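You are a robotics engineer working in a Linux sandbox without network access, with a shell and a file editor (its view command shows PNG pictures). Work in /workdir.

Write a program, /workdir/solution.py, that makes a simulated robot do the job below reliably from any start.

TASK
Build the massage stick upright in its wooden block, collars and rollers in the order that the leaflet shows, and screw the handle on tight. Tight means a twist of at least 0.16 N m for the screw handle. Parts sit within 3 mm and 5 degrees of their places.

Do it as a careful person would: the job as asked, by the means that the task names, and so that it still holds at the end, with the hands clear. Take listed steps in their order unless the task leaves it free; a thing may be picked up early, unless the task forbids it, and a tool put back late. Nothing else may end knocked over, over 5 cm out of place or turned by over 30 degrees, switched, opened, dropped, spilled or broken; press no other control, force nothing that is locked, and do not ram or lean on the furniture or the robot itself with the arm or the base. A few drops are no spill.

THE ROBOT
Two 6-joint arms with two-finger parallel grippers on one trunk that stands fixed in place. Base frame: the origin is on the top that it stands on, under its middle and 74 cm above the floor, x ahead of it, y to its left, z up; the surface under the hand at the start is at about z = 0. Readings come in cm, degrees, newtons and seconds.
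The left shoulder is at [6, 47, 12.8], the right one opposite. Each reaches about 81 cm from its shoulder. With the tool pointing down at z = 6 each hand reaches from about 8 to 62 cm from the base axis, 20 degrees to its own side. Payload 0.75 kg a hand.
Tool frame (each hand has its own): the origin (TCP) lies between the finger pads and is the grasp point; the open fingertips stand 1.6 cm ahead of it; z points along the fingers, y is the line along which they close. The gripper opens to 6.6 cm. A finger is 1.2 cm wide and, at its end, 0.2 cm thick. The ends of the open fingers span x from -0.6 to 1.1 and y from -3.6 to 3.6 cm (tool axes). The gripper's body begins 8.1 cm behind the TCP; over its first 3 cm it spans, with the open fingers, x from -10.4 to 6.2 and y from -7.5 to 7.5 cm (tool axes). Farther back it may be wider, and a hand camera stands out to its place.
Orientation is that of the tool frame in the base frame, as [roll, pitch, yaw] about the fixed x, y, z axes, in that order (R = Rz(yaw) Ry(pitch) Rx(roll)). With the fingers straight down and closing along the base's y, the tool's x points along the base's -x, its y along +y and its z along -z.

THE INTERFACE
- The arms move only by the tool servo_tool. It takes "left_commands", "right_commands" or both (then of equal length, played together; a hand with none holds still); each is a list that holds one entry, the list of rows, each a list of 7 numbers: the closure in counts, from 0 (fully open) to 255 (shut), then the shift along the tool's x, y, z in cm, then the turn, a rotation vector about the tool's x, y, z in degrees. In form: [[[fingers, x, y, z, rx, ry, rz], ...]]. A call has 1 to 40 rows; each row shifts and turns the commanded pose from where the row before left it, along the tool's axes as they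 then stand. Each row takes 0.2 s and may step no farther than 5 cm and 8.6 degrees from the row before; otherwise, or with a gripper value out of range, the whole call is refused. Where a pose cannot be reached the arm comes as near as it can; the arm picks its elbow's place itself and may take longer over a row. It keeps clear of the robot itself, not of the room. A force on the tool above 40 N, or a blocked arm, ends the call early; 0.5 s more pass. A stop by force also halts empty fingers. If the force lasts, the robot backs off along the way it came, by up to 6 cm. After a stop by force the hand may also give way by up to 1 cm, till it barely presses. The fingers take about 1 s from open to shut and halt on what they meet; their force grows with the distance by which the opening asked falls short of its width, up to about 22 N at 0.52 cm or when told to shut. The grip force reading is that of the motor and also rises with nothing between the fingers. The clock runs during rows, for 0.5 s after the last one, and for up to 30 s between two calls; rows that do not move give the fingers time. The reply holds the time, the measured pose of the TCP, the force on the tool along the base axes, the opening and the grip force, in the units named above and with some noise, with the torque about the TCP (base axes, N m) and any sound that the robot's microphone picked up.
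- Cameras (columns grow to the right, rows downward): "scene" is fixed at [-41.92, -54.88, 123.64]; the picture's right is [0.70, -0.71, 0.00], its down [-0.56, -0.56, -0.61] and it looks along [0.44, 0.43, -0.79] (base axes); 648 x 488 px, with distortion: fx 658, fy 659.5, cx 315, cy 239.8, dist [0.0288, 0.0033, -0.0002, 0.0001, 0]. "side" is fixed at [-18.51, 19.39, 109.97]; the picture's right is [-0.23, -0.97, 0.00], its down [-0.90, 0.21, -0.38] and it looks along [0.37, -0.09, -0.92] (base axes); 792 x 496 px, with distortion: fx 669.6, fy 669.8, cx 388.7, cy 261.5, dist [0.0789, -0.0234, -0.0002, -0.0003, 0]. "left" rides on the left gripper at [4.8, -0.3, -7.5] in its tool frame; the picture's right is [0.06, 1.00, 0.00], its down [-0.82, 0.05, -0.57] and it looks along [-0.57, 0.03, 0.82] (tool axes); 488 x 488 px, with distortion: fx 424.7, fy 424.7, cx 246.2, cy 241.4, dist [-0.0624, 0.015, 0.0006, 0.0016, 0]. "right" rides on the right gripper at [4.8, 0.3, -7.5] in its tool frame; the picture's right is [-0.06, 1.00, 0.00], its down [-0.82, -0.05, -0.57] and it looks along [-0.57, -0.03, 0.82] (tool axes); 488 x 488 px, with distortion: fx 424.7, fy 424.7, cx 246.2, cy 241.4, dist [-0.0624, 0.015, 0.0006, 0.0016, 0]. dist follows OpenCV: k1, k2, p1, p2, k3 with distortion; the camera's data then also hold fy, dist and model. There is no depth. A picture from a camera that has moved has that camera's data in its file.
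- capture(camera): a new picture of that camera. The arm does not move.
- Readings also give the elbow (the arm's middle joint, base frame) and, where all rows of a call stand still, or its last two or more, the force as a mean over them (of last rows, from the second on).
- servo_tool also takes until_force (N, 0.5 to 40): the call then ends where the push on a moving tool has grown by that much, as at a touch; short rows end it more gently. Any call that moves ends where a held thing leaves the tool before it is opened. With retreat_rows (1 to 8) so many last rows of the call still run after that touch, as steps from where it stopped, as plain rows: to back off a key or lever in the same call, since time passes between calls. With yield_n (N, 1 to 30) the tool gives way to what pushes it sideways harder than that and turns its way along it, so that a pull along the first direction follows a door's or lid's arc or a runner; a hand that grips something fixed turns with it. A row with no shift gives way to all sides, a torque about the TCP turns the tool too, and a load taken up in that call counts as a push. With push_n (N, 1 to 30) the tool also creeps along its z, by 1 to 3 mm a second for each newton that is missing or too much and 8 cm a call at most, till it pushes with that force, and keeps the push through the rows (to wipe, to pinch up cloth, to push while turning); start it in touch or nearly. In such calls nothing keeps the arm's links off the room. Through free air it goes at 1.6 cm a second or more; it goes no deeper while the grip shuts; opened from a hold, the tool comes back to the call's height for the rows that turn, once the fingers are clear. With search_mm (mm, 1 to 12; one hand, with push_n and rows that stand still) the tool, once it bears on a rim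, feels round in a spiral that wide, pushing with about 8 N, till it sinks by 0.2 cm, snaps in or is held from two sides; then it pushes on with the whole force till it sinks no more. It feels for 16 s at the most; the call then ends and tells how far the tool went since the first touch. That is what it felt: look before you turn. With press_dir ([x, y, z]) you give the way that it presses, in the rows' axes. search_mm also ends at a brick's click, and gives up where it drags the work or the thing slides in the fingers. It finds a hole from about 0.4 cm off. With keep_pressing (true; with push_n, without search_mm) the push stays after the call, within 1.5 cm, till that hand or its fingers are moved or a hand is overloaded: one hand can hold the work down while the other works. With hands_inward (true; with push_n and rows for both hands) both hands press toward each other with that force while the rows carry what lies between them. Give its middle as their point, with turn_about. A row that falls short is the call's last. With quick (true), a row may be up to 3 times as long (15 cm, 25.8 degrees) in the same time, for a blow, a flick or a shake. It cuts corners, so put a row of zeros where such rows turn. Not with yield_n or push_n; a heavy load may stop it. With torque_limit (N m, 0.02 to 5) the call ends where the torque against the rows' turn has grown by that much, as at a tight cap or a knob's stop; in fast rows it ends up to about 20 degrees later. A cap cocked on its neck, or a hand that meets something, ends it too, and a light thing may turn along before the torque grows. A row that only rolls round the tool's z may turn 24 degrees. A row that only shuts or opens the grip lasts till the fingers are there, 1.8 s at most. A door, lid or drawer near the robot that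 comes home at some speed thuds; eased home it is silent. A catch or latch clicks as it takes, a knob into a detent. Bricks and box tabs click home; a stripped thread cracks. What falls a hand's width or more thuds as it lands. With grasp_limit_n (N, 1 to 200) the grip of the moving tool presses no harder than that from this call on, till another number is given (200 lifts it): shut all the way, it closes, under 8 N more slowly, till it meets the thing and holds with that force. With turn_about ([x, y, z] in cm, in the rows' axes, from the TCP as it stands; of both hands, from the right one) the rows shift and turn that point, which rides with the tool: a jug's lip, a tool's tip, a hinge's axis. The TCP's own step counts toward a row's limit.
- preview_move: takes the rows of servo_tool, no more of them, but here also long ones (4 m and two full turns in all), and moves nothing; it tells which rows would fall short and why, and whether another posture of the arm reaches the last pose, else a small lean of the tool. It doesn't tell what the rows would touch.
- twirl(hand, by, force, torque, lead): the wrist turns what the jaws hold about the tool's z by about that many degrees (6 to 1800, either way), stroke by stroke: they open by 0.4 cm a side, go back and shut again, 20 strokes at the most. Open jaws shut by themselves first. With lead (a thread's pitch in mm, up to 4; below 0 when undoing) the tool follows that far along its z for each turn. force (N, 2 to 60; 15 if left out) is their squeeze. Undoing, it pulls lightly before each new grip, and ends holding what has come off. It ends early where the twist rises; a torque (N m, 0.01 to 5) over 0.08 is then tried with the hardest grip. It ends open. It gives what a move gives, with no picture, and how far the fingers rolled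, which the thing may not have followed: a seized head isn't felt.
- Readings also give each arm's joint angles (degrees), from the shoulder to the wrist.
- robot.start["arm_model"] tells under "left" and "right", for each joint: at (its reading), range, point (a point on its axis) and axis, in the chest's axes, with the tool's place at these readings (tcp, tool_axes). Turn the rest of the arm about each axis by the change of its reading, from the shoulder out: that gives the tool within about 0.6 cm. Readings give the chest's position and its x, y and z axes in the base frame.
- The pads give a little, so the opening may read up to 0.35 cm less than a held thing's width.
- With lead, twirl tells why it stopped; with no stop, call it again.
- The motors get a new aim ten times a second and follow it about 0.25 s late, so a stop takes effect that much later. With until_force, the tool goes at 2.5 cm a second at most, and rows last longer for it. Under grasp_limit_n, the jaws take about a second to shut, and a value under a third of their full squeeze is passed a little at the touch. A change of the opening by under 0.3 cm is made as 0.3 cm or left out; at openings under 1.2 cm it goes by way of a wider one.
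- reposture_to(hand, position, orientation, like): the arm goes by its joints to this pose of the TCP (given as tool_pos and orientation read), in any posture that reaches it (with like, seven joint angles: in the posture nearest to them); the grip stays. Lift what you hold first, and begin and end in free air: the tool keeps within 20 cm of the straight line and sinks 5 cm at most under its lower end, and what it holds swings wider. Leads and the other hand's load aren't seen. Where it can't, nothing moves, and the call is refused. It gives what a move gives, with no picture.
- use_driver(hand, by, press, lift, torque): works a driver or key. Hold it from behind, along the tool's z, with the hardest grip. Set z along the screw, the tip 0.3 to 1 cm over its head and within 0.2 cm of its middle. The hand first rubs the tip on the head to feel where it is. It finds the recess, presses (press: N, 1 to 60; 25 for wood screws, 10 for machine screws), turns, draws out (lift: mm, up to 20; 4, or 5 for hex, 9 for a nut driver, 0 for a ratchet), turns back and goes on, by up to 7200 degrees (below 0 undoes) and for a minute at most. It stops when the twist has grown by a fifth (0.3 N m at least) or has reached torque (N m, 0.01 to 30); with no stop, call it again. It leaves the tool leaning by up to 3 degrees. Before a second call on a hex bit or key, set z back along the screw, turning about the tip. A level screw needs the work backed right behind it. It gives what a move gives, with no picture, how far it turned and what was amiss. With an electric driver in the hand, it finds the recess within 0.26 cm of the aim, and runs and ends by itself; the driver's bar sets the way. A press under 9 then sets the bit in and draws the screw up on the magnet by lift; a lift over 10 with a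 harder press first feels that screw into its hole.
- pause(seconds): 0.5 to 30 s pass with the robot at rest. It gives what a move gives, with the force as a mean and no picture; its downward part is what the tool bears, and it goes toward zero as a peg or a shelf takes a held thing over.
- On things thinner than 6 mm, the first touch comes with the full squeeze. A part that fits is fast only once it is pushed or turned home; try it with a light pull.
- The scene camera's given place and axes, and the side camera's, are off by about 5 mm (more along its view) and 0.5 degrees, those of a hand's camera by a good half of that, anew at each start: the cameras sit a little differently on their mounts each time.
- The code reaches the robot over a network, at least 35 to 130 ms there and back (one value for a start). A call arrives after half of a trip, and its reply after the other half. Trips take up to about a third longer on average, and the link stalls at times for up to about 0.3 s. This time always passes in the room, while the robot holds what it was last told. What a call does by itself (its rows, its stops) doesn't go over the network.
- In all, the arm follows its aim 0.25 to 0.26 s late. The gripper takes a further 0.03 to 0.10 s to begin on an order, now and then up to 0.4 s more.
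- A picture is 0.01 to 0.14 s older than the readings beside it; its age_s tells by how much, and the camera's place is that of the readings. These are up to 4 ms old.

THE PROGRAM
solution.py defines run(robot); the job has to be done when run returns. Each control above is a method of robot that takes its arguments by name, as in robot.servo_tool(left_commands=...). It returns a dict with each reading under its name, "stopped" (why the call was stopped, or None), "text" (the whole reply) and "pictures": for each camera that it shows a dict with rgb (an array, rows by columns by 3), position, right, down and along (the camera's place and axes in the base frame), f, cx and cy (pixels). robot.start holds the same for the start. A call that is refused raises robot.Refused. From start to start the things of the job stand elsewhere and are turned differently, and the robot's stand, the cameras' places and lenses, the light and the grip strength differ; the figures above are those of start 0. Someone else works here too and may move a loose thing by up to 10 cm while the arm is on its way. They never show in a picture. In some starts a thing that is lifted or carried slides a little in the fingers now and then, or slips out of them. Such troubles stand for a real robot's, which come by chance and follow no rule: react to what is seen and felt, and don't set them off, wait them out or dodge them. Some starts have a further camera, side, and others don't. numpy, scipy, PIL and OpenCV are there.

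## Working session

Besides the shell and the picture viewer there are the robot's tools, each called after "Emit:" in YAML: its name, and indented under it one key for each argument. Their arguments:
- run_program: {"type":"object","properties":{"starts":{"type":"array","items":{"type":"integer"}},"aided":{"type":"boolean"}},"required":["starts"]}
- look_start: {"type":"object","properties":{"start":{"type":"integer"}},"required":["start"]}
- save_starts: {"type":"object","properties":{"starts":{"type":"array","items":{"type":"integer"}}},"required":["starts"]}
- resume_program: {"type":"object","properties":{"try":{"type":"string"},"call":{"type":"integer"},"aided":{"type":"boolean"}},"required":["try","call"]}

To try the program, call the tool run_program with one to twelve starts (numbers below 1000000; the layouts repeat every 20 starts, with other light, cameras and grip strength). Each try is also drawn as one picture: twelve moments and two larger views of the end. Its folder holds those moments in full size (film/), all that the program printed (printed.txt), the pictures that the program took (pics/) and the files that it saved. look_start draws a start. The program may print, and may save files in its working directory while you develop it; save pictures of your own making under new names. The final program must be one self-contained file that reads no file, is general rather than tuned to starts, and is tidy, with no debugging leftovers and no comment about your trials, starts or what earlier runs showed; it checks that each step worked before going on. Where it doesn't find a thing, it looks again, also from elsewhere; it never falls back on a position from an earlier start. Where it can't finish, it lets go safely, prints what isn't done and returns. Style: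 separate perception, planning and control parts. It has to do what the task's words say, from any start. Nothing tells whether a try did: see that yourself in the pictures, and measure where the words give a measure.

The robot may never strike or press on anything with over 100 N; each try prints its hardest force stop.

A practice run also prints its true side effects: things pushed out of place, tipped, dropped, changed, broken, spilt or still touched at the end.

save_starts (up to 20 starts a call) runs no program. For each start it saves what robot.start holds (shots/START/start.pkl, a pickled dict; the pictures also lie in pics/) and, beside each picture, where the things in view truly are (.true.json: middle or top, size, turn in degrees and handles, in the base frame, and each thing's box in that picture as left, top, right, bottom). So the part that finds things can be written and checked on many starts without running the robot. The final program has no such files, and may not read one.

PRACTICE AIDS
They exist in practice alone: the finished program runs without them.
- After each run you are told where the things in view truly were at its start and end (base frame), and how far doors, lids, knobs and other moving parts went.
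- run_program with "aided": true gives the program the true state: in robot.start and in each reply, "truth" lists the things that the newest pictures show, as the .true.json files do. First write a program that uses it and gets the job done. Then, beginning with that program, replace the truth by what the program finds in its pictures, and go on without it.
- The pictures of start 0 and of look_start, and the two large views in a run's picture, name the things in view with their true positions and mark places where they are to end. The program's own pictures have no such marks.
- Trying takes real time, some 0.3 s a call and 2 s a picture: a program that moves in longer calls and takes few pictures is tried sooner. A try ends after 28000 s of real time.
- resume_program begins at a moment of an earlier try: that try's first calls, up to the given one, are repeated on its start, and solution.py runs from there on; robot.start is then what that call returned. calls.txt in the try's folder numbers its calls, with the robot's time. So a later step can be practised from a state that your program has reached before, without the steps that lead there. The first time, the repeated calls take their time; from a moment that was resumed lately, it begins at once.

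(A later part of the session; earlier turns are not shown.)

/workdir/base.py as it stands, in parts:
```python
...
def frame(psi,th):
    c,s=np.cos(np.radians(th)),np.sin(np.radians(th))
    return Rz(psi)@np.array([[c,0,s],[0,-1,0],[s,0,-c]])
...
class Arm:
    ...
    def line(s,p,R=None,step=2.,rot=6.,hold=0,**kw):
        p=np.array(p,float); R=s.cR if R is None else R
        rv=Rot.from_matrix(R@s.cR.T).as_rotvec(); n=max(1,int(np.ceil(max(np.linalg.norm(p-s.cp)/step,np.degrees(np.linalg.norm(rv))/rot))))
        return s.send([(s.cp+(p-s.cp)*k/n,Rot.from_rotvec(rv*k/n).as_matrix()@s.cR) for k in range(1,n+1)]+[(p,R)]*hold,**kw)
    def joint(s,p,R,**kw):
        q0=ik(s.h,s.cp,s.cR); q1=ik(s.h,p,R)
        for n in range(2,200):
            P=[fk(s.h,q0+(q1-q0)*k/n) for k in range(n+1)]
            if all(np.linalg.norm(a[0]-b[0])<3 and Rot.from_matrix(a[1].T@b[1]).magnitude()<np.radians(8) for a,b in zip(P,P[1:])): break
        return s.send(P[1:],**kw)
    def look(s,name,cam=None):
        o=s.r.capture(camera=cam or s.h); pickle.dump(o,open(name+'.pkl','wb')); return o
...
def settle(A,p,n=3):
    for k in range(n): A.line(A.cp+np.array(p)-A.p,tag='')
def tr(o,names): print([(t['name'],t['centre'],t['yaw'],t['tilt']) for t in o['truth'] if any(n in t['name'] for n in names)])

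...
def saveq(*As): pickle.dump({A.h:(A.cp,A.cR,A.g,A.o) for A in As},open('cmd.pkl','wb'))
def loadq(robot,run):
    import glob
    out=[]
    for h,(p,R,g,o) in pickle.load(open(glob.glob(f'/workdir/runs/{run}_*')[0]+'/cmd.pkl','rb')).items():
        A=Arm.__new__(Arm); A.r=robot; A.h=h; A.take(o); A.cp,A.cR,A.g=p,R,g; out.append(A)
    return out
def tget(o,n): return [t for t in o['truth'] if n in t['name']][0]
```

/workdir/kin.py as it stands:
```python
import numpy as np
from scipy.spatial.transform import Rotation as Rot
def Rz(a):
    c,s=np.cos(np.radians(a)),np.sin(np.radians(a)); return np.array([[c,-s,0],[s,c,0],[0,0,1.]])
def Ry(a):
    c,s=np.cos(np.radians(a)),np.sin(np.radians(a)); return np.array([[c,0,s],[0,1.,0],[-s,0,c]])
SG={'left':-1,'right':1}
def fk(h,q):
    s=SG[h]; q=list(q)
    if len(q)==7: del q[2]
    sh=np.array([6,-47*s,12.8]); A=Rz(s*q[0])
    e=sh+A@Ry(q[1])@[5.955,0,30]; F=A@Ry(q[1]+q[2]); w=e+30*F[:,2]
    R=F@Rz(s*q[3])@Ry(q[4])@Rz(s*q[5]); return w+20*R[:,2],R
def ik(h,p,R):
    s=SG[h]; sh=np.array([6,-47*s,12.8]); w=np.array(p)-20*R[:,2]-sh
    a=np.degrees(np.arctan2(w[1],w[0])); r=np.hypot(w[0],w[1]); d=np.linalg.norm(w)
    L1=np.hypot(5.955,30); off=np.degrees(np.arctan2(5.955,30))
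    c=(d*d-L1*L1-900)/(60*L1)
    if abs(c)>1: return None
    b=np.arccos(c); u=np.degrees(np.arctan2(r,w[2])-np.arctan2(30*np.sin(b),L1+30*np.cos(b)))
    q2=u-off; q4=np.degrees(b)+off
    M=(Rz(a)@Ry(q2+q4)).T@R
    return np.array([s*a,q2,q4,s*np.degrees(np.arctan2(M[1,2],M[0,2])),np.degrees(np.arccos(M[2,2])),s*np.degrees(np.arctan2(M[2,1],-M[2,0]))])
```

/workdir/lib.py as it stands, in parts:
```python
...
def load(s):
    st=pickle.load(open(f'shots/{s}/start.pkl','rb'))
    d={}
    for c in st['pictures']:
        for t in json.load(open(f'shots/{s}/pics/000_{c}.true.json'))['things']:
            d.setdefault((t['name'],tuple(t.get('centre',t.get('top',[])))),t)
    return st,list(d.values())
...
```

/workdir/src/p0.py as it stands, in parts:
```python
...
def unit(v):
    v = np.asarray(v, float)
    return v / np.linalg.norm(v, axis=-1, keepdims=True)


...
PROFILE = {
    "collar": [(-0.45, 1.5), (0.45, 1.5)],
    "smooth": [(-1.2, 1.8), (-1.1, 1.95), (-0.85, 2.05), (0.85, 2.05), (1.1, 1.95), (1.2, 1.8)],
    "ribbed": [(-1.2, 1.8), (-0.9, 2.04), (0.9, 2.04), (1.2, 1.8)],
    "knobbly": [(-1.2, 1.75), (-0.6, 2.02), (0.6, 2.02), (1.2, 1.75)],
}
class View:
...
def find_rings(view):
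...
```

View /workdir/tmp/a.png

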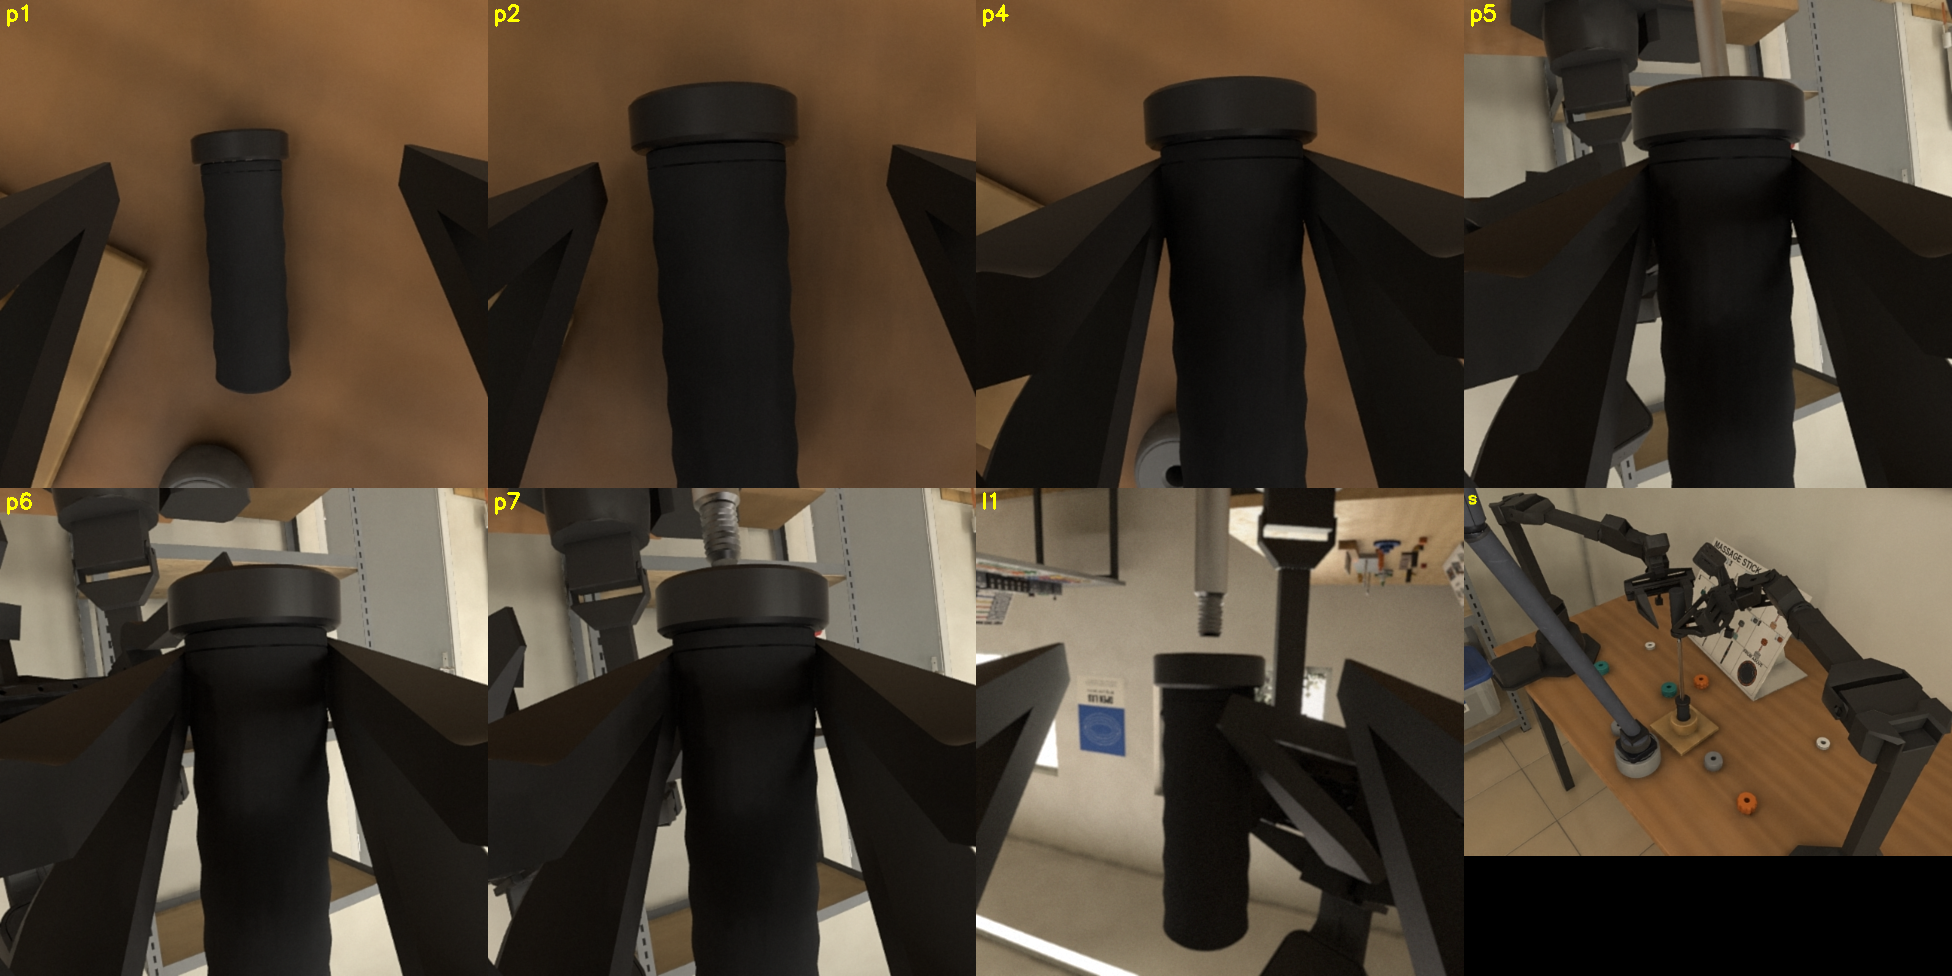

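```bash
cd /workdir; sed -i '/print(\[round(f\[2\]/d' src/p0.py; cat >> base.py <<'E'
def st(A,name='l'):
    o=A.look(name); print('   ',[(t['name'][:5],t['centre'],t['yaw'],t['tilt']) for t in o['truth'] if any(n in t['name'] for n in ['screw','rod','block'])]); return tget(o,'screw')
def rv(v): return Rot.from_rotvec(v,degrees=True).as_matrix()
E
cat > exp.py <<'E'
def run(robot):
    R,L=loadq(robot,'007')
    R.line(R.cp+[0,0,.6]); R0=R.cR.copy(); Rm=R.R.copy(); D=[]
    for d in [(0,0,0),(5,0,0),(0,5,0),(-5,0,0),(0,-5,0)]:
        R.line(R.cp,rv(d)@R0); D.append((*Rot.from_matrix(R.R@Rm.T).as_rotvec(degrees=True)[:2],tget(L.look('l'),'screw')['tilt']))
    D=np.array(D); x=least_squares(lambda x:np.linalg.norm(D[:,:2]-x,axis=1)-D[:,2],[1,1]).x; print(x)
    R.line(R.cp,rv([*x,0])@R0)
    for k in range(3):
        t=st(L); R.line(R.cp+(np.array([13.5,0,33.6])-t['centre'])*[1,1,.5],step=.3)
    for k in range(5):
        R.line(R.cp+[0,0,-.5],step=.2,tag='d'); st(L,f'l{k}')
    R.look('r0')
    for k in range(4):
        R.line(R.cp,Rz(-20)@R.cR,rot=4,tag='t'); st(L,f'm{k}')
    R.look('r1')
    saveq(R,L)
E
cat kin.py src/p0.py base.py exp.py > solution.py
```

```text
(no output)
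```

Emit:
resume_program:
  try: "007_start3"
  call: 34
  aided: true

```text
start 3: the program ran to its end; ended at 69 s after 38 calls; force stops 0; side effects: ms handle is still touched; picture: runs/008_start3/film.png
truly, at the start (base frame, cm): end collar middle [34.3, -25.6, 0.5], turned -76.0 degrees; knobbly roller middle [27.2, 9.1, 1.2], turned -162.0 degrees; smooth roller middle [11.5, -12.4, 1.2], turned 176.0 degrees; ribbed roller middle [10.3, 32.7, 1.2], turned 167.0 degrees; ribbed roller middle [18.9, 12.5, 1.2], turned -125.0 degrees; smooth roller middle [1.7, 10.1, 1.2], turned -14.0 degrees; knobbly roller middle [9.4, -24.5, 1.2], turned -17.0 degrees; end collar middle [27.4, 32.5, 0.5], turned -109.0 degrees; screw handle middle [21.6, -9.5, 1.7], turned -151.0 degrees; leaflet middle [46.3, 14.1, 13.3], turned -101.0 degrees; handled rod middle [13.5, 0.0, 14.6], turned -90.0 degrees
truly, at the end (base frame, cm): end collar middle [34.3, -25.6, 0.5], turned -76.0 degrees; knobbly roller middle [27.2, 9.1, 1.2], turned -162.0 degrees; smooth roller middle [11.5, -12.4, 1.2], turned 176.0 degrees; ribbed roller middle [10.3, 32.7, 1.2], turned 167.0 degrees; ribbed roller middle [18.9, 12.5, 1.2], turned -125.0 degrees; smooth roller middle [1.7, 10.1, 1.2], turned -14.0 degrees; knobbly roller middle [9.4, -24.5, 1.2], turned -17.0 degrees; end collar middle [27.4, 32.5, 0.5], turned -109.0 degrees; screw handle middle [14.0, -0.2, 32.2], turned -157.0 degrees; handled rod middle [13.8, 0.0, 14.6], turned -96.0 degrees; wooden block middle [13.6, 0.1, 2.3], turned -90.0 degrees; leaflet middle [46.3, 14.1, 13.3], turned -101.0 degrees
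5, 0.0, 14.6], -90.0, 0), ('woode', [13.5, 0.0, 2.3], -90.0, 0)]
    [('screw', [13.5, -0.2, 34.3], -76.0, 1), ('handl', [13.5, 0.0, 14.6], -90.0, 0), ('woode', [13.5, 0.0, 2.3], -90.0, 0)]
    [('screw', [13.5, -0.2, 34.2], -76.0, 1), ('handl', [13.5, 0.0, 14.6], -90.0, 0), ('woode', [13.5, 0.0, 2.3], -90.0, 0)]
d t=56.4 cmd [13.73 -0.37 31.7 ] err [ 0.09 -0.07 -0.06] [-0.1 -0.8  0.3] F [0.8, -0.2, 0.3] [-0.06, -0.04, 0.05] w 2.9 
    [('screw', [13.5, 0.0, 33.8], -76.0, 2), ('handl', [13.5, 0.0, 14.6], -90.0, 0), ('woode', [13.5, 0.0, 2.3], -90.0, 0)]
d t=57.6 cmd [13.73 -0.37 31.2 ] err [ 0.1 -0.1  0. ] [-0.1 -0.8  0.2] F [1.0, -0.2, 0.8] [-0.05, -0.03, 0.08] w 2.9 
    [('screw', [13.5, 0.0, 33.3], -76.0, 2), ('handl', [13.5, 0.0, 14.6], -90.0, 0), ('woode', [13.5, 0.0, 2.3], -90.0, 0)]
d t=58.8 cmd [13.73 -0.37 30.7 ] err [ 0.06 -0.09  0.05] [-0.1 -0.8  0.3] F [0.5, -0.2, 1.3] [-0.06, -0.03, 0.08] w 2.9 
    [('screw', [13.5, 0.0, 32.9], -76.0, 2), ('handl', [13.5, 0.0, 14.6], -90.0, 0), ('woode', [13.5, 0.0, 2.3], -90.0, 0)]
d t=60.0 cmd [13.73 -0.37 30.2 ] err [ 0.02 -0.09 -0.07] [-0.4 -0.4  0.3] F [-0.5, -1.2, 1.8] [-0.23, 0.01, 0.08] w 2.9 
    [('screw', [13.4, 0.0, 32.2], -77.0, 0), ('handl', [13.5, 0.1, 14.6], -90.0, 0), ('woode', [13.6, 0.1, 2.3], -90.0, 0)]
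d t=61.2 cmd [13.73 -0.37 29.7 ] err [0.02 0.01 0.41] [ 0.2  0.2 -0.1] F [1.9, 0.7, 6.2] [-0.23, 0.07, 0.06] w 2.9 
    [('screw', [13.4, 0.2, 32.2], -77.0, 0), ('handl', [13.5, 0.2, 14.6], -91.0, 0), ('woode', [13.6, 0.1, 2.3], -90.0, 0)]
t t=63.0 cmd [13.73 -0.37 29.7 ] err [0.03 0.16 0.53] [0.7 0.6 0. ] F [0.6, 0.5, 7.5] [0.15, 0.19, 0.11] w 2.9 
    [('screw', [13.7, 0.5, 32.2], -97.0, 1), ('handl', [13.6, 0.3, 14.6], -93.0, 1), ('woode', [13.6, 0.1, 2.3], -90.0, 0)]
t t=64.8 cmd [13.73 -0.37 29.7 ] err [-0.13  0.15  0.7 ] [ 1.4  0.9 -0.1] F [-0.6, 1.2, 7.7] [-0.03, 0.41, 0.05] w 2.9 
    [('screw', [13.9, 0.4, 32.2], -117.0, 1), ('handl', [13.7, 0.2, 14.6], -94.0, 1), ('woode', [13.6, 0.1, 2.3], -90.0, 0)]
t t=66.6 cmd [13.73 -0.37 29.7 ] err [-0.46 -0.03  0.66] [1.5 0.7 0.4] F [-1.3, -0.1, 6.3] [0.27, 0.33, 0.1] w 2.9 
    [('screw', [13.9, 0.0, 32.2], -137.0, 1), ('handl', [13.7, 0.1, 14.6], -96.0, 1), ('woode', [13.6, 0.1, 2.3], -90.0, 0)]
t t=68.4 cmd [13.73 -0.37 29.7 ] err [-0.5  -0.04  0.67] [ 2.3 -0.   0.3] F [-1.3, -1.2, 6.8] [0.37, 0.41, 0.16] w 2.9 
    [('screw', [14.0, -0.2, 32.2], -157.0, 1), ('handl', [13.8, 0.0, 14.6], -96.0, 1), ('woode', [13.6, 0.1, 2.3], -90.0, 0)]
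```

```bash
cd /workdir; tail -1 runs/008*/calls.txt; cat > exp.py <<'E'
def run(robot):
    R,L=loadq(robot,'008')
    for k in range(14):
        R.g=70; R.line(R.cp+[0,0,.3],hold=2); R.line(R.cp,Rz(90)@R.cR,rot=8)
        if k<2: st(L,f'l{k}')
        R.g=255; R.line(R.cp,hold=1); R.line(R.cp+[0,0,-.33],Rz(-90)@R.cR,rot=8,tag='t' if k%4==1 else ''); st(L,f'm{k}')
    R.look('r1')
    saveq(R,L)
E
sed -i "s/\['screw','rod','block'\])\]); return/['screw','rod'])]); return/" base.py
cat kin.py src/p0.py base.py exp.py > solution.py
```

```text
72 68.5 s capture
```

Emit:
resume_program:
  try: "008_start3"
  call: 72
  aided: true

```text
start 3: the program ran to its end; ended at 188 s after 73 calls; force stops 0; side effects: ms handle is still touched; picture: runs/009_start3/film.png
truly, at the start (base frame, cm): end collar middle [34.3, -25.6, 0.5], turned -76.0 degrees; knobbly roller middle [27.2, 9.1, 1.2], turned -162.0 degrees; smooth roller middle [11.5, -12.4, 1.2], turned 176.0 degrees; ribbed roller middle [10.3, 32.7, 1.2], turned 167.0 degrees; ribbed roller middle [18.9, 12.5, 1.2], turned -125.0 degrees; smooth roller middle [1.7, 10.1, 1.2], turned -14.0 degrees; knobbly roller middle [9.4, -24.5, 1.2], turned -17.0 degrees; end collar middle [27.4, 32.5, 0.5], turned -109.0 degrees; screw handle middle [21.6, -9.5, 1.7], turned -151.0 degrees; leaflet middle [46.3, 14.1, 13.3], turned -101.0 degrees; handled rod middle [13.5, 0.0, 14.6], turned -90.0 degrees
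truly, at the end (base frame, cm): end collar middle [34.3, -25.6, 0.5], turned -76.0 degrees; knobbly roller middle [27.2, 9.1, 1.2], turned -162.0 degrees; smooth roller middle [11.5, -12.4, 1.2], turned 176.0 degrees; ribbed roller middle [10.3, 32.7, 1.2], turned 167.0 degrees; ribbed roller middle [18.9, 12.5, 1.2], turned -125.0 degrees; smooth roller middle [1.7, 10.1, 1.2], turned -14.0 degrees; knobbly roller middle [9.4, -24.5, 1.2], turned -17.0 degrees; end collar middle [27.4, 32.5, 0.5], turned -109.0 degrees; screw handle middle [14.4, -0.2, 31.8], turned 29.0 degrees; handled rod middle [13.9, 0.0, 14.6], turned -178.0 degrees; wooden block middle [13.6, 0.1, 2.3], turned -90.0 degrees; leaflet middle [46.3, 14.1, 13.3], turned -101.0 degrees
    [('screw', [13.6, 0.1, 32.2], -155.0, 0), ('handl', [13.6, 0.1, 14.6], -95.0, 0)]
    [('screw', [14.1, -0.2, 32.2], 115.0, 1), ('handl', [13.8, 0.0, 14.6], -106.0, 1)]
    [('screw', [13.6, 0.2, 32.2], 115.0, 0), ('handl', [13.6, 0.2, 14.6], -106.0, 0)]
t t=85.7 cmd [13.73 -0.37 29.64] err [-0.33 -0.03  0.07] [1.1 1.  0.2] F [0.2, -1.8, 1.1] [0.38, 0.38, 0.08] w 3.47 
    [('screw', [14.2, -0.2, 32.2], 24.0, 1), ('handl', [13.8, 0.0, 14.6], -113.0, 1)]
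    [('screw', [14.4, -0.2, 32.2], -67.0, 2), ('handl', [13.9, 0.0, 14.6], -121.0, 2)]
    [('screw', [14.4, -0.3, 32.1], -157.0, 2), ('handl', [13.9, -0.1, 14.6], -129.0, 2)]
    [('screw', [14.2, -0.1, 32.1], 113.0, 1), ('handl', [13.8, 0.1, 14.6], -135.0, 1)]
t t=120.0 cmd [13.73 -0.37 29.52] err [-0.29 -0.08  0.39] [1.5 0.8 0.2] F [0.3, -2.1, 1.8] [0.38, 0.35, 0.05] w 3.45 
    [('screw', [14.4, -0.2, 32.1], 26.0, 2), ('handl', [13.9, 0.0, 14.6], -142.0, 2)]
    [('screw', [14.2, -0.2, 32.0], -68.0, 1), ('handl', [13.8, 0.0, 14.6], -147.0, 1)]
    [('screw', [14.2, -0.2, 32.0], -156.0, 1), ('handl', [13.8, 0.0, 14.6], -153.0, 1)]
    [('screw', [14.3, -0.1, 32.0], 116.0, 1), ('handl', [13.9, 0.0, 14.6], -159.0, 2)]
t t=154.2 cmd [13.73 -0.37 29.4 ] err [-0.33  0.04  0.7 ] [1.8 1.2 0.1] F [-0.1, -1.0, 2.7] [0.42, 0.44, 0.09] w 2.9 
    [('screw', [14.3, -0.1, 31.9], 28.0, 1), ('handl', [13.9, 0.0, 14.6], -164.0, 2)]
    [('screw', [14.3, -0.1, 31.9], -61.0, 1), ('handl', [13.9, 0.0, 14.6], -167.0, 2)]
    [('screw', [14.4, -0.2, 31.9], -150.0, 2), ('handl', [13.9, 0.0, 14.6], -173.0, 2)]
    [('screw', [14.5, 0.0, 31.9], 117.0, 2), ('handl', [14.0, 0.1, 14.6], -177.0, 2)]
t t=188.2 cmd [13.73 -0.37 29.28] err [-0.1   0.02  0.99] [2.  1.  0.3] F [-1.9, -1.4, 2.3] [0.4, 0.5, 0.09] w 2.83 
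    [('screw', [14.4, -0.2, 31.8], 30.0, 2), ('handl', [13.9, 0.0, 14.6], -178.0, 2)]
```

```bash
cd /workdir; tail -1 runs/009*/calls.txt; cat > exp.py <<'E'
def run(robot):
    R,L=loadq(robot,'009')
    R.g=70; R.line(R.cp+[0,0,1.2],hold=2); R.line(R.cp,Rz(90)@R.cR,rot=8)
    L.line([13.5,16,28],frame(90,-70)); L.line([13.5,8,9],frame(90,-75)); L.look('l0'); settle(L,[13.5,0,7.5],2); L.look('l1')
    L.g=255; L.line(L.cp,hold=2,tag='hold'); L.look('l2'); tr(L.look('s','scene'),['screw','rod','block'])
    for k in range(16):
        R.g=255; R.line(R.cp,hold=1); o=R.line(R.cp+[0,0,-.02],Rz(-90)@R.cR,rot=8)
        t={t['name']:t for t in L.look('s','scene')['truth']}
        print(k,o['right_wrist_torque'],o['left_wrist_torque'],o['right_grip_width'],o.get('heard'),[(t[n]['centre'],t[n]['yaw']) for n in ['screw handle','handled rod'] if n in t])
        R.g=70; R.line(R.cp,hold=2); R.line(R.cp,Rz(90)@R.cR,rot=8)
    R.look('r1')
    saveq(R,L)
E
cat kin.py src/p0.py base.py exp.py > solution.py
```

```text
145 188.3 s capture
```

Emit:
resume_program:
  try: "009_start3"
  call: 145
  aided: true

```text
start 3: the program ran to its end; ended at 341 s after 92 calls; force stops 0; side effects: ms rod is still touched; ms handle is still touched; picture: runs/010_start3/film.png
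truly, at the start (base frame, cm): end collar middle [34.3, -25.6, 0.5], turned -76.0 degrees; knobbly roller middle [27.2, 9.1, 1.2], turned -162.0 degrees; smooth roller middle [11.5, -12.4, 1.2], turned 176.0 degrees; ribbed roller middle [10.3, 32.7, 1.2], turned 167.0 degrees; ribbed roller middle [18.9, 12.5, 1.2], turned -125.0 degrees; smooth roller middle [1.7, 10.1, 1.2], turned -14.0 degrees; knobbly roller middle [9.4, -24.5, 1.2], turned -17.0 degrees; end collar middle [27.4, 32.5, 0.5], turned -109.0 degrees; screw handle middle [21.6, -9.5, 1.7], turned -151.0 degrees; leaflet middle [46.3, 14.1, 13.3], turned -101.0 degrees; handled rod middle [13.5, 0.0, 14.6], turned -90.0 degrees
truly, at the end (base frame, cm): end collar middle [34.3, -25.6, 0.5], turned -76.0 degrees; knobbly roller middle [27.2, 9.1, 1.2], turned -162.0 degrees; smooth roller middle [11.5, -12.4, 1.2], turned 176.0 degrees; ribbed roller middle [10.3, 32.7, 1.2], turned 167.0 degrees; ribbed roller middle [18.9, 12.5, 1.2], turned -125.0 degrees; smooth roller middle [1.7, 10.1, 1.2], turned -14.0 degrees; knobbly roller middle [9.4, -24.5, 1.2], turned -17.0 degrees; end collar middle [27.4, 32.5, 0.5], turned -109.0 degrees; screw handle middle [12.3, 2.9, 32.3], turned -19.0 degrees; handled rod middle [13.5, 2.6, 15.4], turned -33.0 degrees; wooden block middle [14.4, 2.3, 2.3], turned -113.0 degrees; leaflet middle [46.3, 14.1, 13.3], turned -101.0 degrees
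hold t=201.3 cmd [13.3  -0.32  8.25] err [-0.14  0.09 -1.28] [ 1.5 -0.2 -0.2] F [0.0, -2.3, -0.2] [-0.03, -0.03, -0.02] w 2.6 
[('screw handle', [13.0, 0.1, 31.8], 30.0, 1), ('handled rod', [13.4, 0.1, 14.6], -177.0, 1), ('wooden block', [13.7, 0.1, 2.3], -90.0, 0)]
0 [0.31, 0.35, 0.12] [0.03, 0.46, -0.13] 2.83 None [([14.3, 0.4, 31.8], -60.0), ([14.0, 0.3, 14.6], -176.0)]
1 [0.53, 0.35, 0.11] [-0.02, 0.25, -0.04] 2.83 None [([14.0, -0.1, 31.8], -153.0), ([14.0, 0.1, 14.6], -175.0)]
2 [0.54, 0.34, 0.1] [0.1, 0.28, -0.09] 2.83 None [([14.1, 0.1, 31.7], 116.0), ([14.0, 0.2, 14.6], -175.0)]
3 [0.39, 0.43, 0.14] [0.05, 0.27, -0.08] 2.83 None [([14.1, 0.1, 31.7], 26.0), ([14.1, 0.2, 14.6], -175.0)]
4 [0.52, 0.36, 0.12] [0.18, 0.2, -0.1] 2.83 None [([14.1, 0.1, 31.7], -65.0), ([14.1, 0.2, 14.6], -174.0)]
5 [0.51, 0.41, 0.13] [0.26, 0.25, -0.07] 2.83 None [([14.0, 0.0, 31.6], -156.0), ([14.0, 0.2, 14.6], -174.0)]
6 [0.48, 0.52, 0.09] [0.07, 0.2, -0.03] 2.83 None [([13.9, 0.0, 31.6], 113.0), ([14.0, 0.2, 14.6], -174.0)]
7 [0.46, 0.42, 0.14] [0.19, 0.29, -0.04] 2.83 None [([14.0, 0.0, 31.6], 23.0), ([14.0, 0.2, 14.6], -174.0)]
8 [0.35, 0.53, 0.11] [0.14, 0.24, -0.05] 2.85 None [([14.0, 0.0, 31.5], -68.0), ([14.1, 0.2, 14.6], -173.0)]
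9 [0.41, 0.43, 0.38] [0.26, 0.24, -0.29] 2.85 None [([13.8, 0.1, 31.5], -156.0), ([14.0, 0.3, 14.6], -174.0)]
10 [0.35, 0.61, 0.62] [-0.24, 0.35, -0.58] 2.9 None [([13.6, 0.3, 31.6], 127.0), ([14.0, 1.2, 14.7], 113.0)]
11 [0.3, 0.45, 0.55] [0.06, 0.36, -0.44] 2.9 None [([14.0, 0.3, 31.7], 73.0), ([14.2, 1.4, 14.9], 60.0)]
12 [0.2, 0.27, 0.44] [-0.12, 0.54, -0.39] 2.85 None [([14.3, 0.4, 31.9], 27.0), ([14.4, 1.7, 15.1], 13.0)]
13 [0.14, 0.13, 0.1] [-0.03, 0.75, -0.09] 2.67 None [([14.7, 0.8, 32.0], 7.0), ([14.5, 1.9, 15.2], -7.0)]
14 [0.08, 0.13, 0.11] [-0.05, 0.8, -0.15] 2.65 None [([14.6, 0.8, 32.2], -16.0), ([14.4, 2.0, 15.3], -30.0)]
STOP stopped in row 7 (right hand): the held thing left the tool; the commanded pose is now the measured one
15 [0.07, 0.0, -0.02] [-0.14, 0.05, -0.01] 0.0 None [([12.9, 2.7, 32.3], -18.0), ([13.8, 2.5, 15.4], -32.0)]
```

```bash
cd /workdir; cat > exp.py <<'E'
def run(robot):
    R=Arm(robot,'right'); L=Arm(robot,'left'); out=[]
    for A in (L,R): A.line(A.cp+[-4,0 if abs(A.cp[1])>25 else 10*np.sign(A.cp[1]),36-A.cp[2]]); A.joint([22,-SG[A.h]*40,37],frame(180,0))
    for A in (L,R):
        s=SG[A.h]
        for x,y,z,psi,th in [(22,28,36,130,30),(20,14,36,120,30),(8,24,36,130,30),(14,6,36,110,30),(14,14,36,170,30),(14,20,36,230,20),(14,20,36,180,20),(14,26,34,120,45),(10,24,24,120,30),(10,22,18,160,30),(10,22,18,120,30),(18,24,18,100,30),(4,22,18,125,30),(10,26,12,120,30),(10,26,30,120,30)]:
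            A.joint([x,-s*y,z],frame(s*psi,th)); A.line(A.cp)
            out.append((A.h,A.q,A.p,A.R,robot.capture(camera=A.h)))
        A.joint([22,-s*40,37],frame(180,0))
    pickle.dump(out,open('survey.pkl','wb'))
E
cat kin.py src/p0.py base.py exp.py > solution.py
```

```text
(no output)
```

Emit:
run_program:
  starts: [1,6,12,18]
  aided: true

```text
start 1: the program ran to its end; ended at 99 s after 96 calls; force stops 0; side effects: none; picture: runs/011_start1/film.png
truly, at the start (base frame, cm): end collar middle [3.9, 13.0, 0.5], turned -55.0 degrees; knobbly roller middle [-2.9, 28.9, 1.2], turned 17.0 degrees; smooth roller middle [25.1, -7.8, 1.2], turned -16.0 degrees; ribbed roller middle [12.8, 18.1, 1.2], turned -96.0 degrees; ribbed roller middle [27.6, 8.7, 1.2], turned 119.0 degrees; smooth roller middle [7.3, 28.6, 1.2], turned 178.0 degrees; knobbly roller middle [2.3, -31.0, 1.2], turned 158.0 degrees; end collar middle [19.4, 28.2, 0.5], turned -143.0 degrees; screw handle middle [17.4, -12.7, 1.7], turned -130.0 degrees; handled rod middle [13.5, 5.0, 14.6], turned -90.0 degrees; wooden block middle [13.5, 5.0, 2.3], turned -90.0 degrees; leaflet middle [44.6, 32.4, 13.3], turned -82.0 degrees
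truly, at the end (base frame, cm): end collar middle [3.9, 13.0, 0.5], turned -55.0 degrees; knobbly roller middle [-2.9, 28.9, 1.2], turned 17.0 degrees; smooth roller middle [25.1, -7.8, 1.2], turned -16.0 degrees; ribbed roller middle [12.8, 18.1, 1.2], turned -96.0 degrees; ribbed roller middle [27.6, 8.7, 1.2], turned 119.0 degrees; smooth roller middle [7.3, 28.6, 1.2], turned 178.0 degrees; knobbly roller middle [2.3, -31.0, 1.2], turned 158.0 degrees; end collar middle [19.4, 28.2, 0.5], turned -143.0 degrees; screw handle middle [17.4, -12.7, 1.7], turned -130.0 degrees; leaflet middle [44.6, 32.4, 13.3], turned -82.0 degrees; handled rod middle [13.5, 5.0, 14.6], turned -90.0 degrees

start 6: the program ran to its end; ended at 90 s after 96 calls; force stops 0; side effects: none; picture: runs/011_start6/film.png
truly, at the start (base frame, cm): end collar middle [9.3, -15.8, 0.5], turned 76.0 degrees; knobbly roller middle [19.3, 32.3, 1.2], turned -70.0 degrees; smooth roller middle [17.7, -3.4, 1.2], turned -2.0 degrees; ribbed roller middle [12.7, 31.1, 1.2], turned -175.0 degrees; ribbed roller middle [22.7, -31.8, 1.2], turned -177.0 degrees; smooth roller middle [-0.9, 31.4, 1.2], turned -53.0 degrees; knobbly roller middle [9.5, -25.3, 1.2], turned 11.0 degrees; end collar middle [1.2, 8.6, 0.5], turned -157.0 degrees; screw handle middle [10.9, -9.7, 1.7], turned -2.0 degrees; leaflet middle [38.8, 27.8, 13.3], turned -95.0 degrees
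truly, at the end (base frame, cm): end collar middle [9.3, -15.8, 0.5], turned 76.0 degrees; knobbly roller middle [19.3, 32.3, 1.2], turned -70.0 degrees; smooth roller middle [17.7, -3.4, 1.2], turned -2.0 degrees; ribbed roller middle [12.7, 31.1, 1.2], turned -175.0 degrees; ribbed roller middle [22.7, -31.8, 1.2], turned -177.0 degrees; smooth roller middle [-0.9, 31.4, 1.2], turned -53.0 degrees; knobbly roller middle [9.5, -25.3, 1.2], turned 11.0 degrees; end collar middle [1.2, 8.6, 0.5], turned -157.0 degrees; screw handle middle [10.9, -9.7, 1.7], turned -2.0 degrees; leaflet middle [38.8, 27.8, 13.3], turned -95.0 degrees; handled rod middle [13.5, 10.0, 14.6], turned -90.0 degrees; wooden block middle [13.5, 10.0, 2.3], turned -90.0 degrees

start 12: the program ran to its end; ended at 93 s after 96 calls; force stops 0; side effects: none; picture: runs/011_start12/film.png
truly, at the start (base frame, cm): end collar middle [27.6, -23.5, 0.5], turned -129.0 degrees; knobbly roller middle [10.6, 24.2, 1.2], turned 25.0 degrees; smooth roller middle [13.5, -32.6, 1.2], turned 156.0 degrees; ribbed roller middle [-2.3, 24.9, 1.2], turned -156.0 degrees; ribbed roller middle [36.7, -12.0, 1.2], turned -124.0 degrees; smooth roller middle [20.9, 13.5, 1.2], turned 44.0 degrees; knobbly roller middle [24.3, -14.6, 1.2], turned -152.0 degrees; end collar middle [7.0, 14.2, 0.5], turned 135.0 degrees; screw handle middle [3.9, -21.9, 1.7], turned 168.0 degrees; leaflet middle [43.9, 17.6, 13.3], turned -73.0 degrees
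truly, at the end (base frame, cm): end collar middle [27.6, -23.5, 0.5], turned -129.0 degrees; knobbly roller middle [10.6, 24.2, 1.2], turned 25.0 degrees; smooth roller middle [13.5, -32.6, 1.2], turned 156.0 degrees; ribbed roller middle [-2.3, 24.9, 1.2], turned -156.0 degrees; ribbed roller middle [36.7, -12.0, 1.2], turned -124.0 degrees; smooth roller middle [20.9, 13.5, 1.2], turned 44.0 degrees; knobbly roller middle [24.3, -14.6, 1.2], turned -152.0 degrees; end collar middle [7.0, 14.2, 0.5], turned 135.0 degrees; screw handle middle [3.9, -21.9, 1.7], turned 168.0 degrees

start 18: the program ran to its end; ended at 92 s after 96 calls; force stops 0; side effects: none; picture: runs/011_start18/film.png
truly, at the start (base frame, cm): end collar middle [26.8, -28.1, 0.5], turned 44.0 degrees; knobbly roller middle [16.3, 26.6, 1.2], turned 176.0 degrees; smooth roller middle [24.1, -10.4, 1.2], turned -169.0 degrees; ribbed roller middle [4.5, 26.4, 1.2], turned -151.0 degrees; ribbed roller middle [11.8, -18.1, 1.2], turned 18.0 degrees; smooth roller middle [23.5, -2.3, 1.2], turned -95.0 degrees; knobbly roller middle [13.9, -2.9, 1.2], turned 22.0 degrees; end collar middle [0.2, 34.6, 0.5], turned 5.0 degrees; screw handle middle [33.6, -19.2, 1.7], turned -176.0 degrees; leaflet middle [37.5, 32.7, 13.3], turned -85.0 degrees
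truly, at the end (base frame, cm): end collar middle [26.8, -28.1, 0.5], turned 44.0 degrees; knobbly roller middle [16.3, 26.6, 1.2], turned 176.0 degrees; smooth roller middle [24.1, -10.4, 1.2], turned -169.0 degrees; ribbed roller middle [4.5, 26.4, 1.2], turned -151.0 degrees; ribbed roller middle [11.8, -18.1, 1.2], turned 18.0 degrees; smooth roller middle [23.5, -2.3, 1.2], turned -95.0 degrees; knobbly roller middle [13.9, -2.9, 1.2], turned 22.0 degrees; end collar middle [0.2, 34.6, 0.5], turned 5.0 degrees; screw handle middle [33.6, -19.2, 1.7], turned -176.0 degrees; leaflet middle [37.5, 32.7, 13.3], turned -85.0 degrees; handled rod middle [13.5, 10.0, 14.6], turned -90.0 degrees; wooden block middle [13.5, 10.0, 2.3], turned -90.0 degrees
```

```bash
cd /workdir; cat > tmp/t2.py <<'E'
import sys,os; sys.path.insert(0,'.')
from lib import *; from kin import *
exec(open('src/p0.py').read())
if not os.path.exists('tmp/obs.pkl'):
  D={}
  for s in [1,6,12,18]:
    st,T=load(s)
    for h,q,p,R,o in pickle.load(open(f'runs/011_start{s}/survey.pkl','rb')):
        v=View(o['pictures'][h]); obs=[]
        for kind,c,ql in find_rings(v):
            t=min((t for t in T if kind in t['name']),key=lambda t:np.linalg.norm(c-t['centre']))
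            if ql>.8 and np.linalg.norm(c-t['centre'])<6: obs.append((kind,c,np.array(t['centre'])))
        D.setdefault((s,h),[]).append((q,p,R,v.pos,obs))
  pickle.dump(D,open('tmp/obs.pkl','wb'))
D=pickle.load(open('tmp/obs.pkl','rb'))
KS=list(PROFILE)
def resid(view,p1,R1,sc):
    q,p,R,cam,obs=view; r=[]
    for k,c,t in obs:
        a=R.T@(c-cam); b=R1.T@(t-p1)-R.T@(cam-p); n=np.linalg.norm(b)
        r+=list((unit(a)-unit(b))*n/.07)+[(np.linalg.norm(a)/n-1-sc[KS.index(k)])/.012]
    return r
rv=lambda v:Rot.from_rotvec(v,degrees=True).as_matrix()
def model(name,h,view,x):
    q,p,R=view[:3]
    if name=='tool': return p+R@x[3:6]+x[9:12], rv(x[6:9])@R@rv(x[:3])
    if name=='base': return p+x[3:6], rv(x[:3])@R
    if name=='toolonly': return p+R@x[3:6], R@rv(x[:3])
    p0,R0=fk(h,q); p1,R1=fk(h,q+x[:6])
    if name=='joint': return p+p1-p0,R1@R0.T@R
    if name=='j+t': return p+p1-p0+R@x[9:12],R1@R0.T@R@rv(x[6:9])
if __name__=='__main__':
  for (s,h),V in D.items():
    if s in(1,) :
      for view in V:
        if len(view[4])>=3:
            f=least_squares(lambda x:resid(view,view[1]+x[3:],rv(x[:3])@view[2],[-.01,.005,-.005,-.01])+list(x[3:]/1),np.zeros(6)); print('  ',view[0].round(0),len(view[4]),'base',f.x.round(1),'tool',(view[2].T@f.x[:3]).round(1))
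    for name in ['base','toolonly','tool','joint','j+t']:
        f=least_squares(lambda x:sum((resid(v,*model(name,h,v,x),x[12:]) for v in V),[])+list(x[:12]/3),np.zeros(16)); print(s,h,name,round(np.sqrt(np.mean(f.fun**2)),2),f.x[:12].round(1) if name in('j+t','tool') else '',f.x[12:].round(3) if name=='j+t' else '')
E
python3 tmp/t2.py
```

```text
   [ 26. -18.  88.  32. 114.  88.] 3 base [ 2.8 -1.5 -0.5 -0.4 -0.5 -0.2] tool [-0.9 -3.1  0.1]
   [ 52.  -7.  78.  28.  96. 118.] 4 base [ 2.  -0.3 -0.6  0.7 -0.3 -0.7] tool [-1.  -1.9  0.1]
   [ 61. -31.  98.  28.  99. 119.] 5 base [ 0.8 -1.1 -0.3  0.4  0.5 -0.6] tool [ 0.1 -1.4  0.5]
   [ 70.  -2.  71.  18.  87. 143.] 6 base [ 1.  -0.3 -0.3  0.8  0.2 -0.6] tool [-0.2 -1.1  0.2]
   [ 60.   3.  65.  32. 118.  84.] 5 base [ 0.9 -0.9 -0.5  0.5  0.2 -0.7] tool [-0.9 -1.   0. ]
   [ 65.   3.  65.  19. 125.  50.] 6 base [ 1.1 -0.6 -0.4  0.7 -0.1 -0.5] tool [-1.3 -0.1 -0.1]
   [ 61.  -8.  78.  24. 109.  95.] 6 base [ 1.1 -0.9 -0.5  0.5  0.2 -0.6] tool [-0.7 -1.3  0.2]
   [ 55. -46. 118.  31.  71. 140.] 5 base [ 1.1 -1.3 -0.4  0.   0.3 -0.7] tool [ 0.6 -1.2  1.1]
   [ 79. -36. 125.  10.  59. 163.] 5 base [-0.1 -1.3 -0.7  0.2  0.7 -0.6] tool [ 0.8 -0.   1.3]
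   [ 65. -20. 126.  34.  64.  99.] 4 base [-0.1 -0.6 -1.1  0.4  0.7 -0.6] tool [-0.2 -0.4  1.2]
   [ 78. -28. 133.  13.  46. 158.] 4 base [-0.  -0.8 -0.9  0.3  0.6 -0.5] tool [ 0.2 -0.1  1.2]
   [ 91. -25. 130.   7.  44. 169.] 4 base [-0.3 -0.6 -1.   0.4  0.5 -0.5] tool [0.  0.2 1.2]
   [ 80. -38. 117.   9.  71. 166.] 5 base [ 0.2 -1.4 -0.5  0.2  0.6 -0.6] tool [ 0.9 -0.3  1.1]
1 left base 1.61  
1 left toolonly 3.7  
1 left tool 1.39 [ 0.1 -0.3 -0.2 -0.2  0.   0.3  0.7 -0.6 -0.8  0.4  0.3 -0.6] 
1 left joint 1.6  
1 left j+t 0.78 [ 0.2  0.1  0.  -1.3  0.4  0.3 -0.1  0.1  0.8 -0.6  0.   0.4] [ 0.045  0.034 -0.001 -0.004]
   [ 70.  -1.  71.  18.  87. 143.] 3 base [-1.   1.8 -0.4 -0.7 -0.4 -0.4] tool [ 1.6 -0.3  1.4]
1 right base 3.47  
1 right toolonly 4.99  
1 right tool 2.5 [-2.2  0.8 -2.8 -0.9 -2.6  0.2 -1.1  5.7 -1.9  2.   0.3  0.5] 
1 right joint 1.17  
1 right j+t 0.56 [-1.2 -0.   0.   2.1  1.2  0.3  0.3  0.4  0.3 -0.6 -0.2  0.3] [ 4.3958e+01  3.5000e-02 -3.0000e-03 -3.0000e-03]
6 left base 2.1  
6 left toolonly 2.49  
6 left tool 1.17 [-0.3 -0.4  2.3  0.3  0.  -0.1 -1.3 -0.3  0.9 -0.3 -0.  -0.2] 
6 left joint 0.79  
6 left j+t 0.64 [ 0.2  0.2 -0.1  0.2 -0.8 -0.4  0.2  0.2  1.1  0.   0.2  0. ] [ 0.073  0.032  0.001 -0.001]
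6 right base 7.21  
6 right toolonly 13.58  
6 right tool 6.46 [-0.   3.5  4.4 -2.1  0.5 -0.2  2.2  2.8  0.7 -1.7  0.3  1.6] 
6 right joint 0.91  
6 right j+t 0.71 [-2.3 -0.5  0.2  6.2  0.6  1.1  0.2  0.5  1.2 -0.2  0.  -0. ] [0.017 0.027 0.002 0.004]
12 left base 2.75  
12 left toolonly 6.77  
12 left tool 2.52 [-0.2  0.6  1.3 -1.   0.   0.7 -1.1  0.7  0.7 -1.2 -0.3  0.8] 
12 left joint 1.4  
12 left j+t 0.71 [-0.3 -0.  -0.2  2.3 -0.1 -0.2  0.4 -0.   0.7 -0.4  0.4  0.4] [0.025 0.033 0.008 0.005]
12 right base 5.21  
12 right toolonly 5.77  
12 right tool 2.56 [ 0.3  0.8 -5.8 -0.4 -0.2 -0.9  0.   0.9 -1.8 -0.8  1.  -0.6] 
12 right joint 1.12  
12 right j+t 0.78 [-0.6 -0.6  0.4  2.2 -0.2 -2.4 -0.1 -0.4 -2.4 -0.2 -0.3  0.4] [ 0.035  0.043 -0.     0.006]
18 left base 2.7  
18 left toolonly 3.42  
18 left tool 1.64 [ 0.  -0.8 -1.   0.6  0.5 -0.3 -1.5 -0.9  0.9 -0.2 -0.2 -0.6] 
18 left joint 1.17  
18 left j+t 0.71 [ 0.6 -0.4  0.2 -0.5 -1.4  0.2  0.5 -0.2 -1.7  0.1  0.5  0.3] [0.071 0.045 0.01  0.004]
18 right base 3.53  
18 right toolonly 7.82  
18 right tool 3.03 [-0.6 -1.3 -0.2  0.6 -0.1 -0.2 -2.  -1.1  1.5  0.9 -0.4 -0.4] 
18 right joint 1.77  
18 right j+t 0.65 [ 0.6  0.3 -0.7 -2.7  1.3 -0.1 -0.1 -0.1 -0.6 -0.2  0.2 -0.2] [0.048 0.033 0.002 0.003]
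```

```bash
cd /workdir; cat > exp.py <<'E'
def run(robot):
    R=Arm(robot,'right')
    def pv(p,Rr):
        row=[0]+[float(v) for v in R.cR.T@(np.array(p)-R.cp)]+[float(v) for v in Rot.from_matrix(R.cR.T@Rr).as_rotvec(degrees=True)]
        o=robot.preview_move(right_commands=[[row]]); print('PV',{k:v for k,v in o.items() if k not in('truth','text')})
    pv(R.cp,R.cR); pv([90,-30,30],R.cR)
    R.cR=frame(180,0); R.cp=R.cp+[0,0,.5]
    R.joint([14,-30,15],frame(240,30),tag='a')
    pv([12.2,-36.2,2],frame(240,30)); pv([10,-40,2],frame(240,30))
    o=R.line([12,-36.5,4],tag='b'); print(o['text'][:150],'...',o['text'][-250:]); R.look('r0'); R.look('s0','scene'); R.look('d0','side')
    R.line([12,-30,15]); R.joint([1,-9,14],frame(90+25,30),tag='c')
    pv([1,-8.6,1.8],R.cR); pv([1,-6,1.8],R.cR);  pv([1,-3,12],R.cR); pv([1,-8.6,1.8],frame(180,30))
    o=R.line([0,-2,14],tag='d',step=.5); print({k:v for k,v in o.items() if k not in('truth','text') and not k.startswith('left')}); R.look('s1','scene')
    R.line([1,-16,14],tag='e')
    R.line([20,-20,30],tag='e')
    for g in [40,80,120,160,0]: R.g=g; o=R.line(R.cp,tag=f'g{g}')
    R.joint([20,-20,30],frame(180,0),tag='e'); R.look('s2','scene')
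    L=Arm(robot,'left'); L.joint([20,16,36],frame(90,-55)); L.look('l0'); R.line(R.cp,frame(270,0)); L.look('l1'); R.look('r1')
E
cat kin.py src/p0.py base.py exp.py > solution.py
```

```text
(no output)
```

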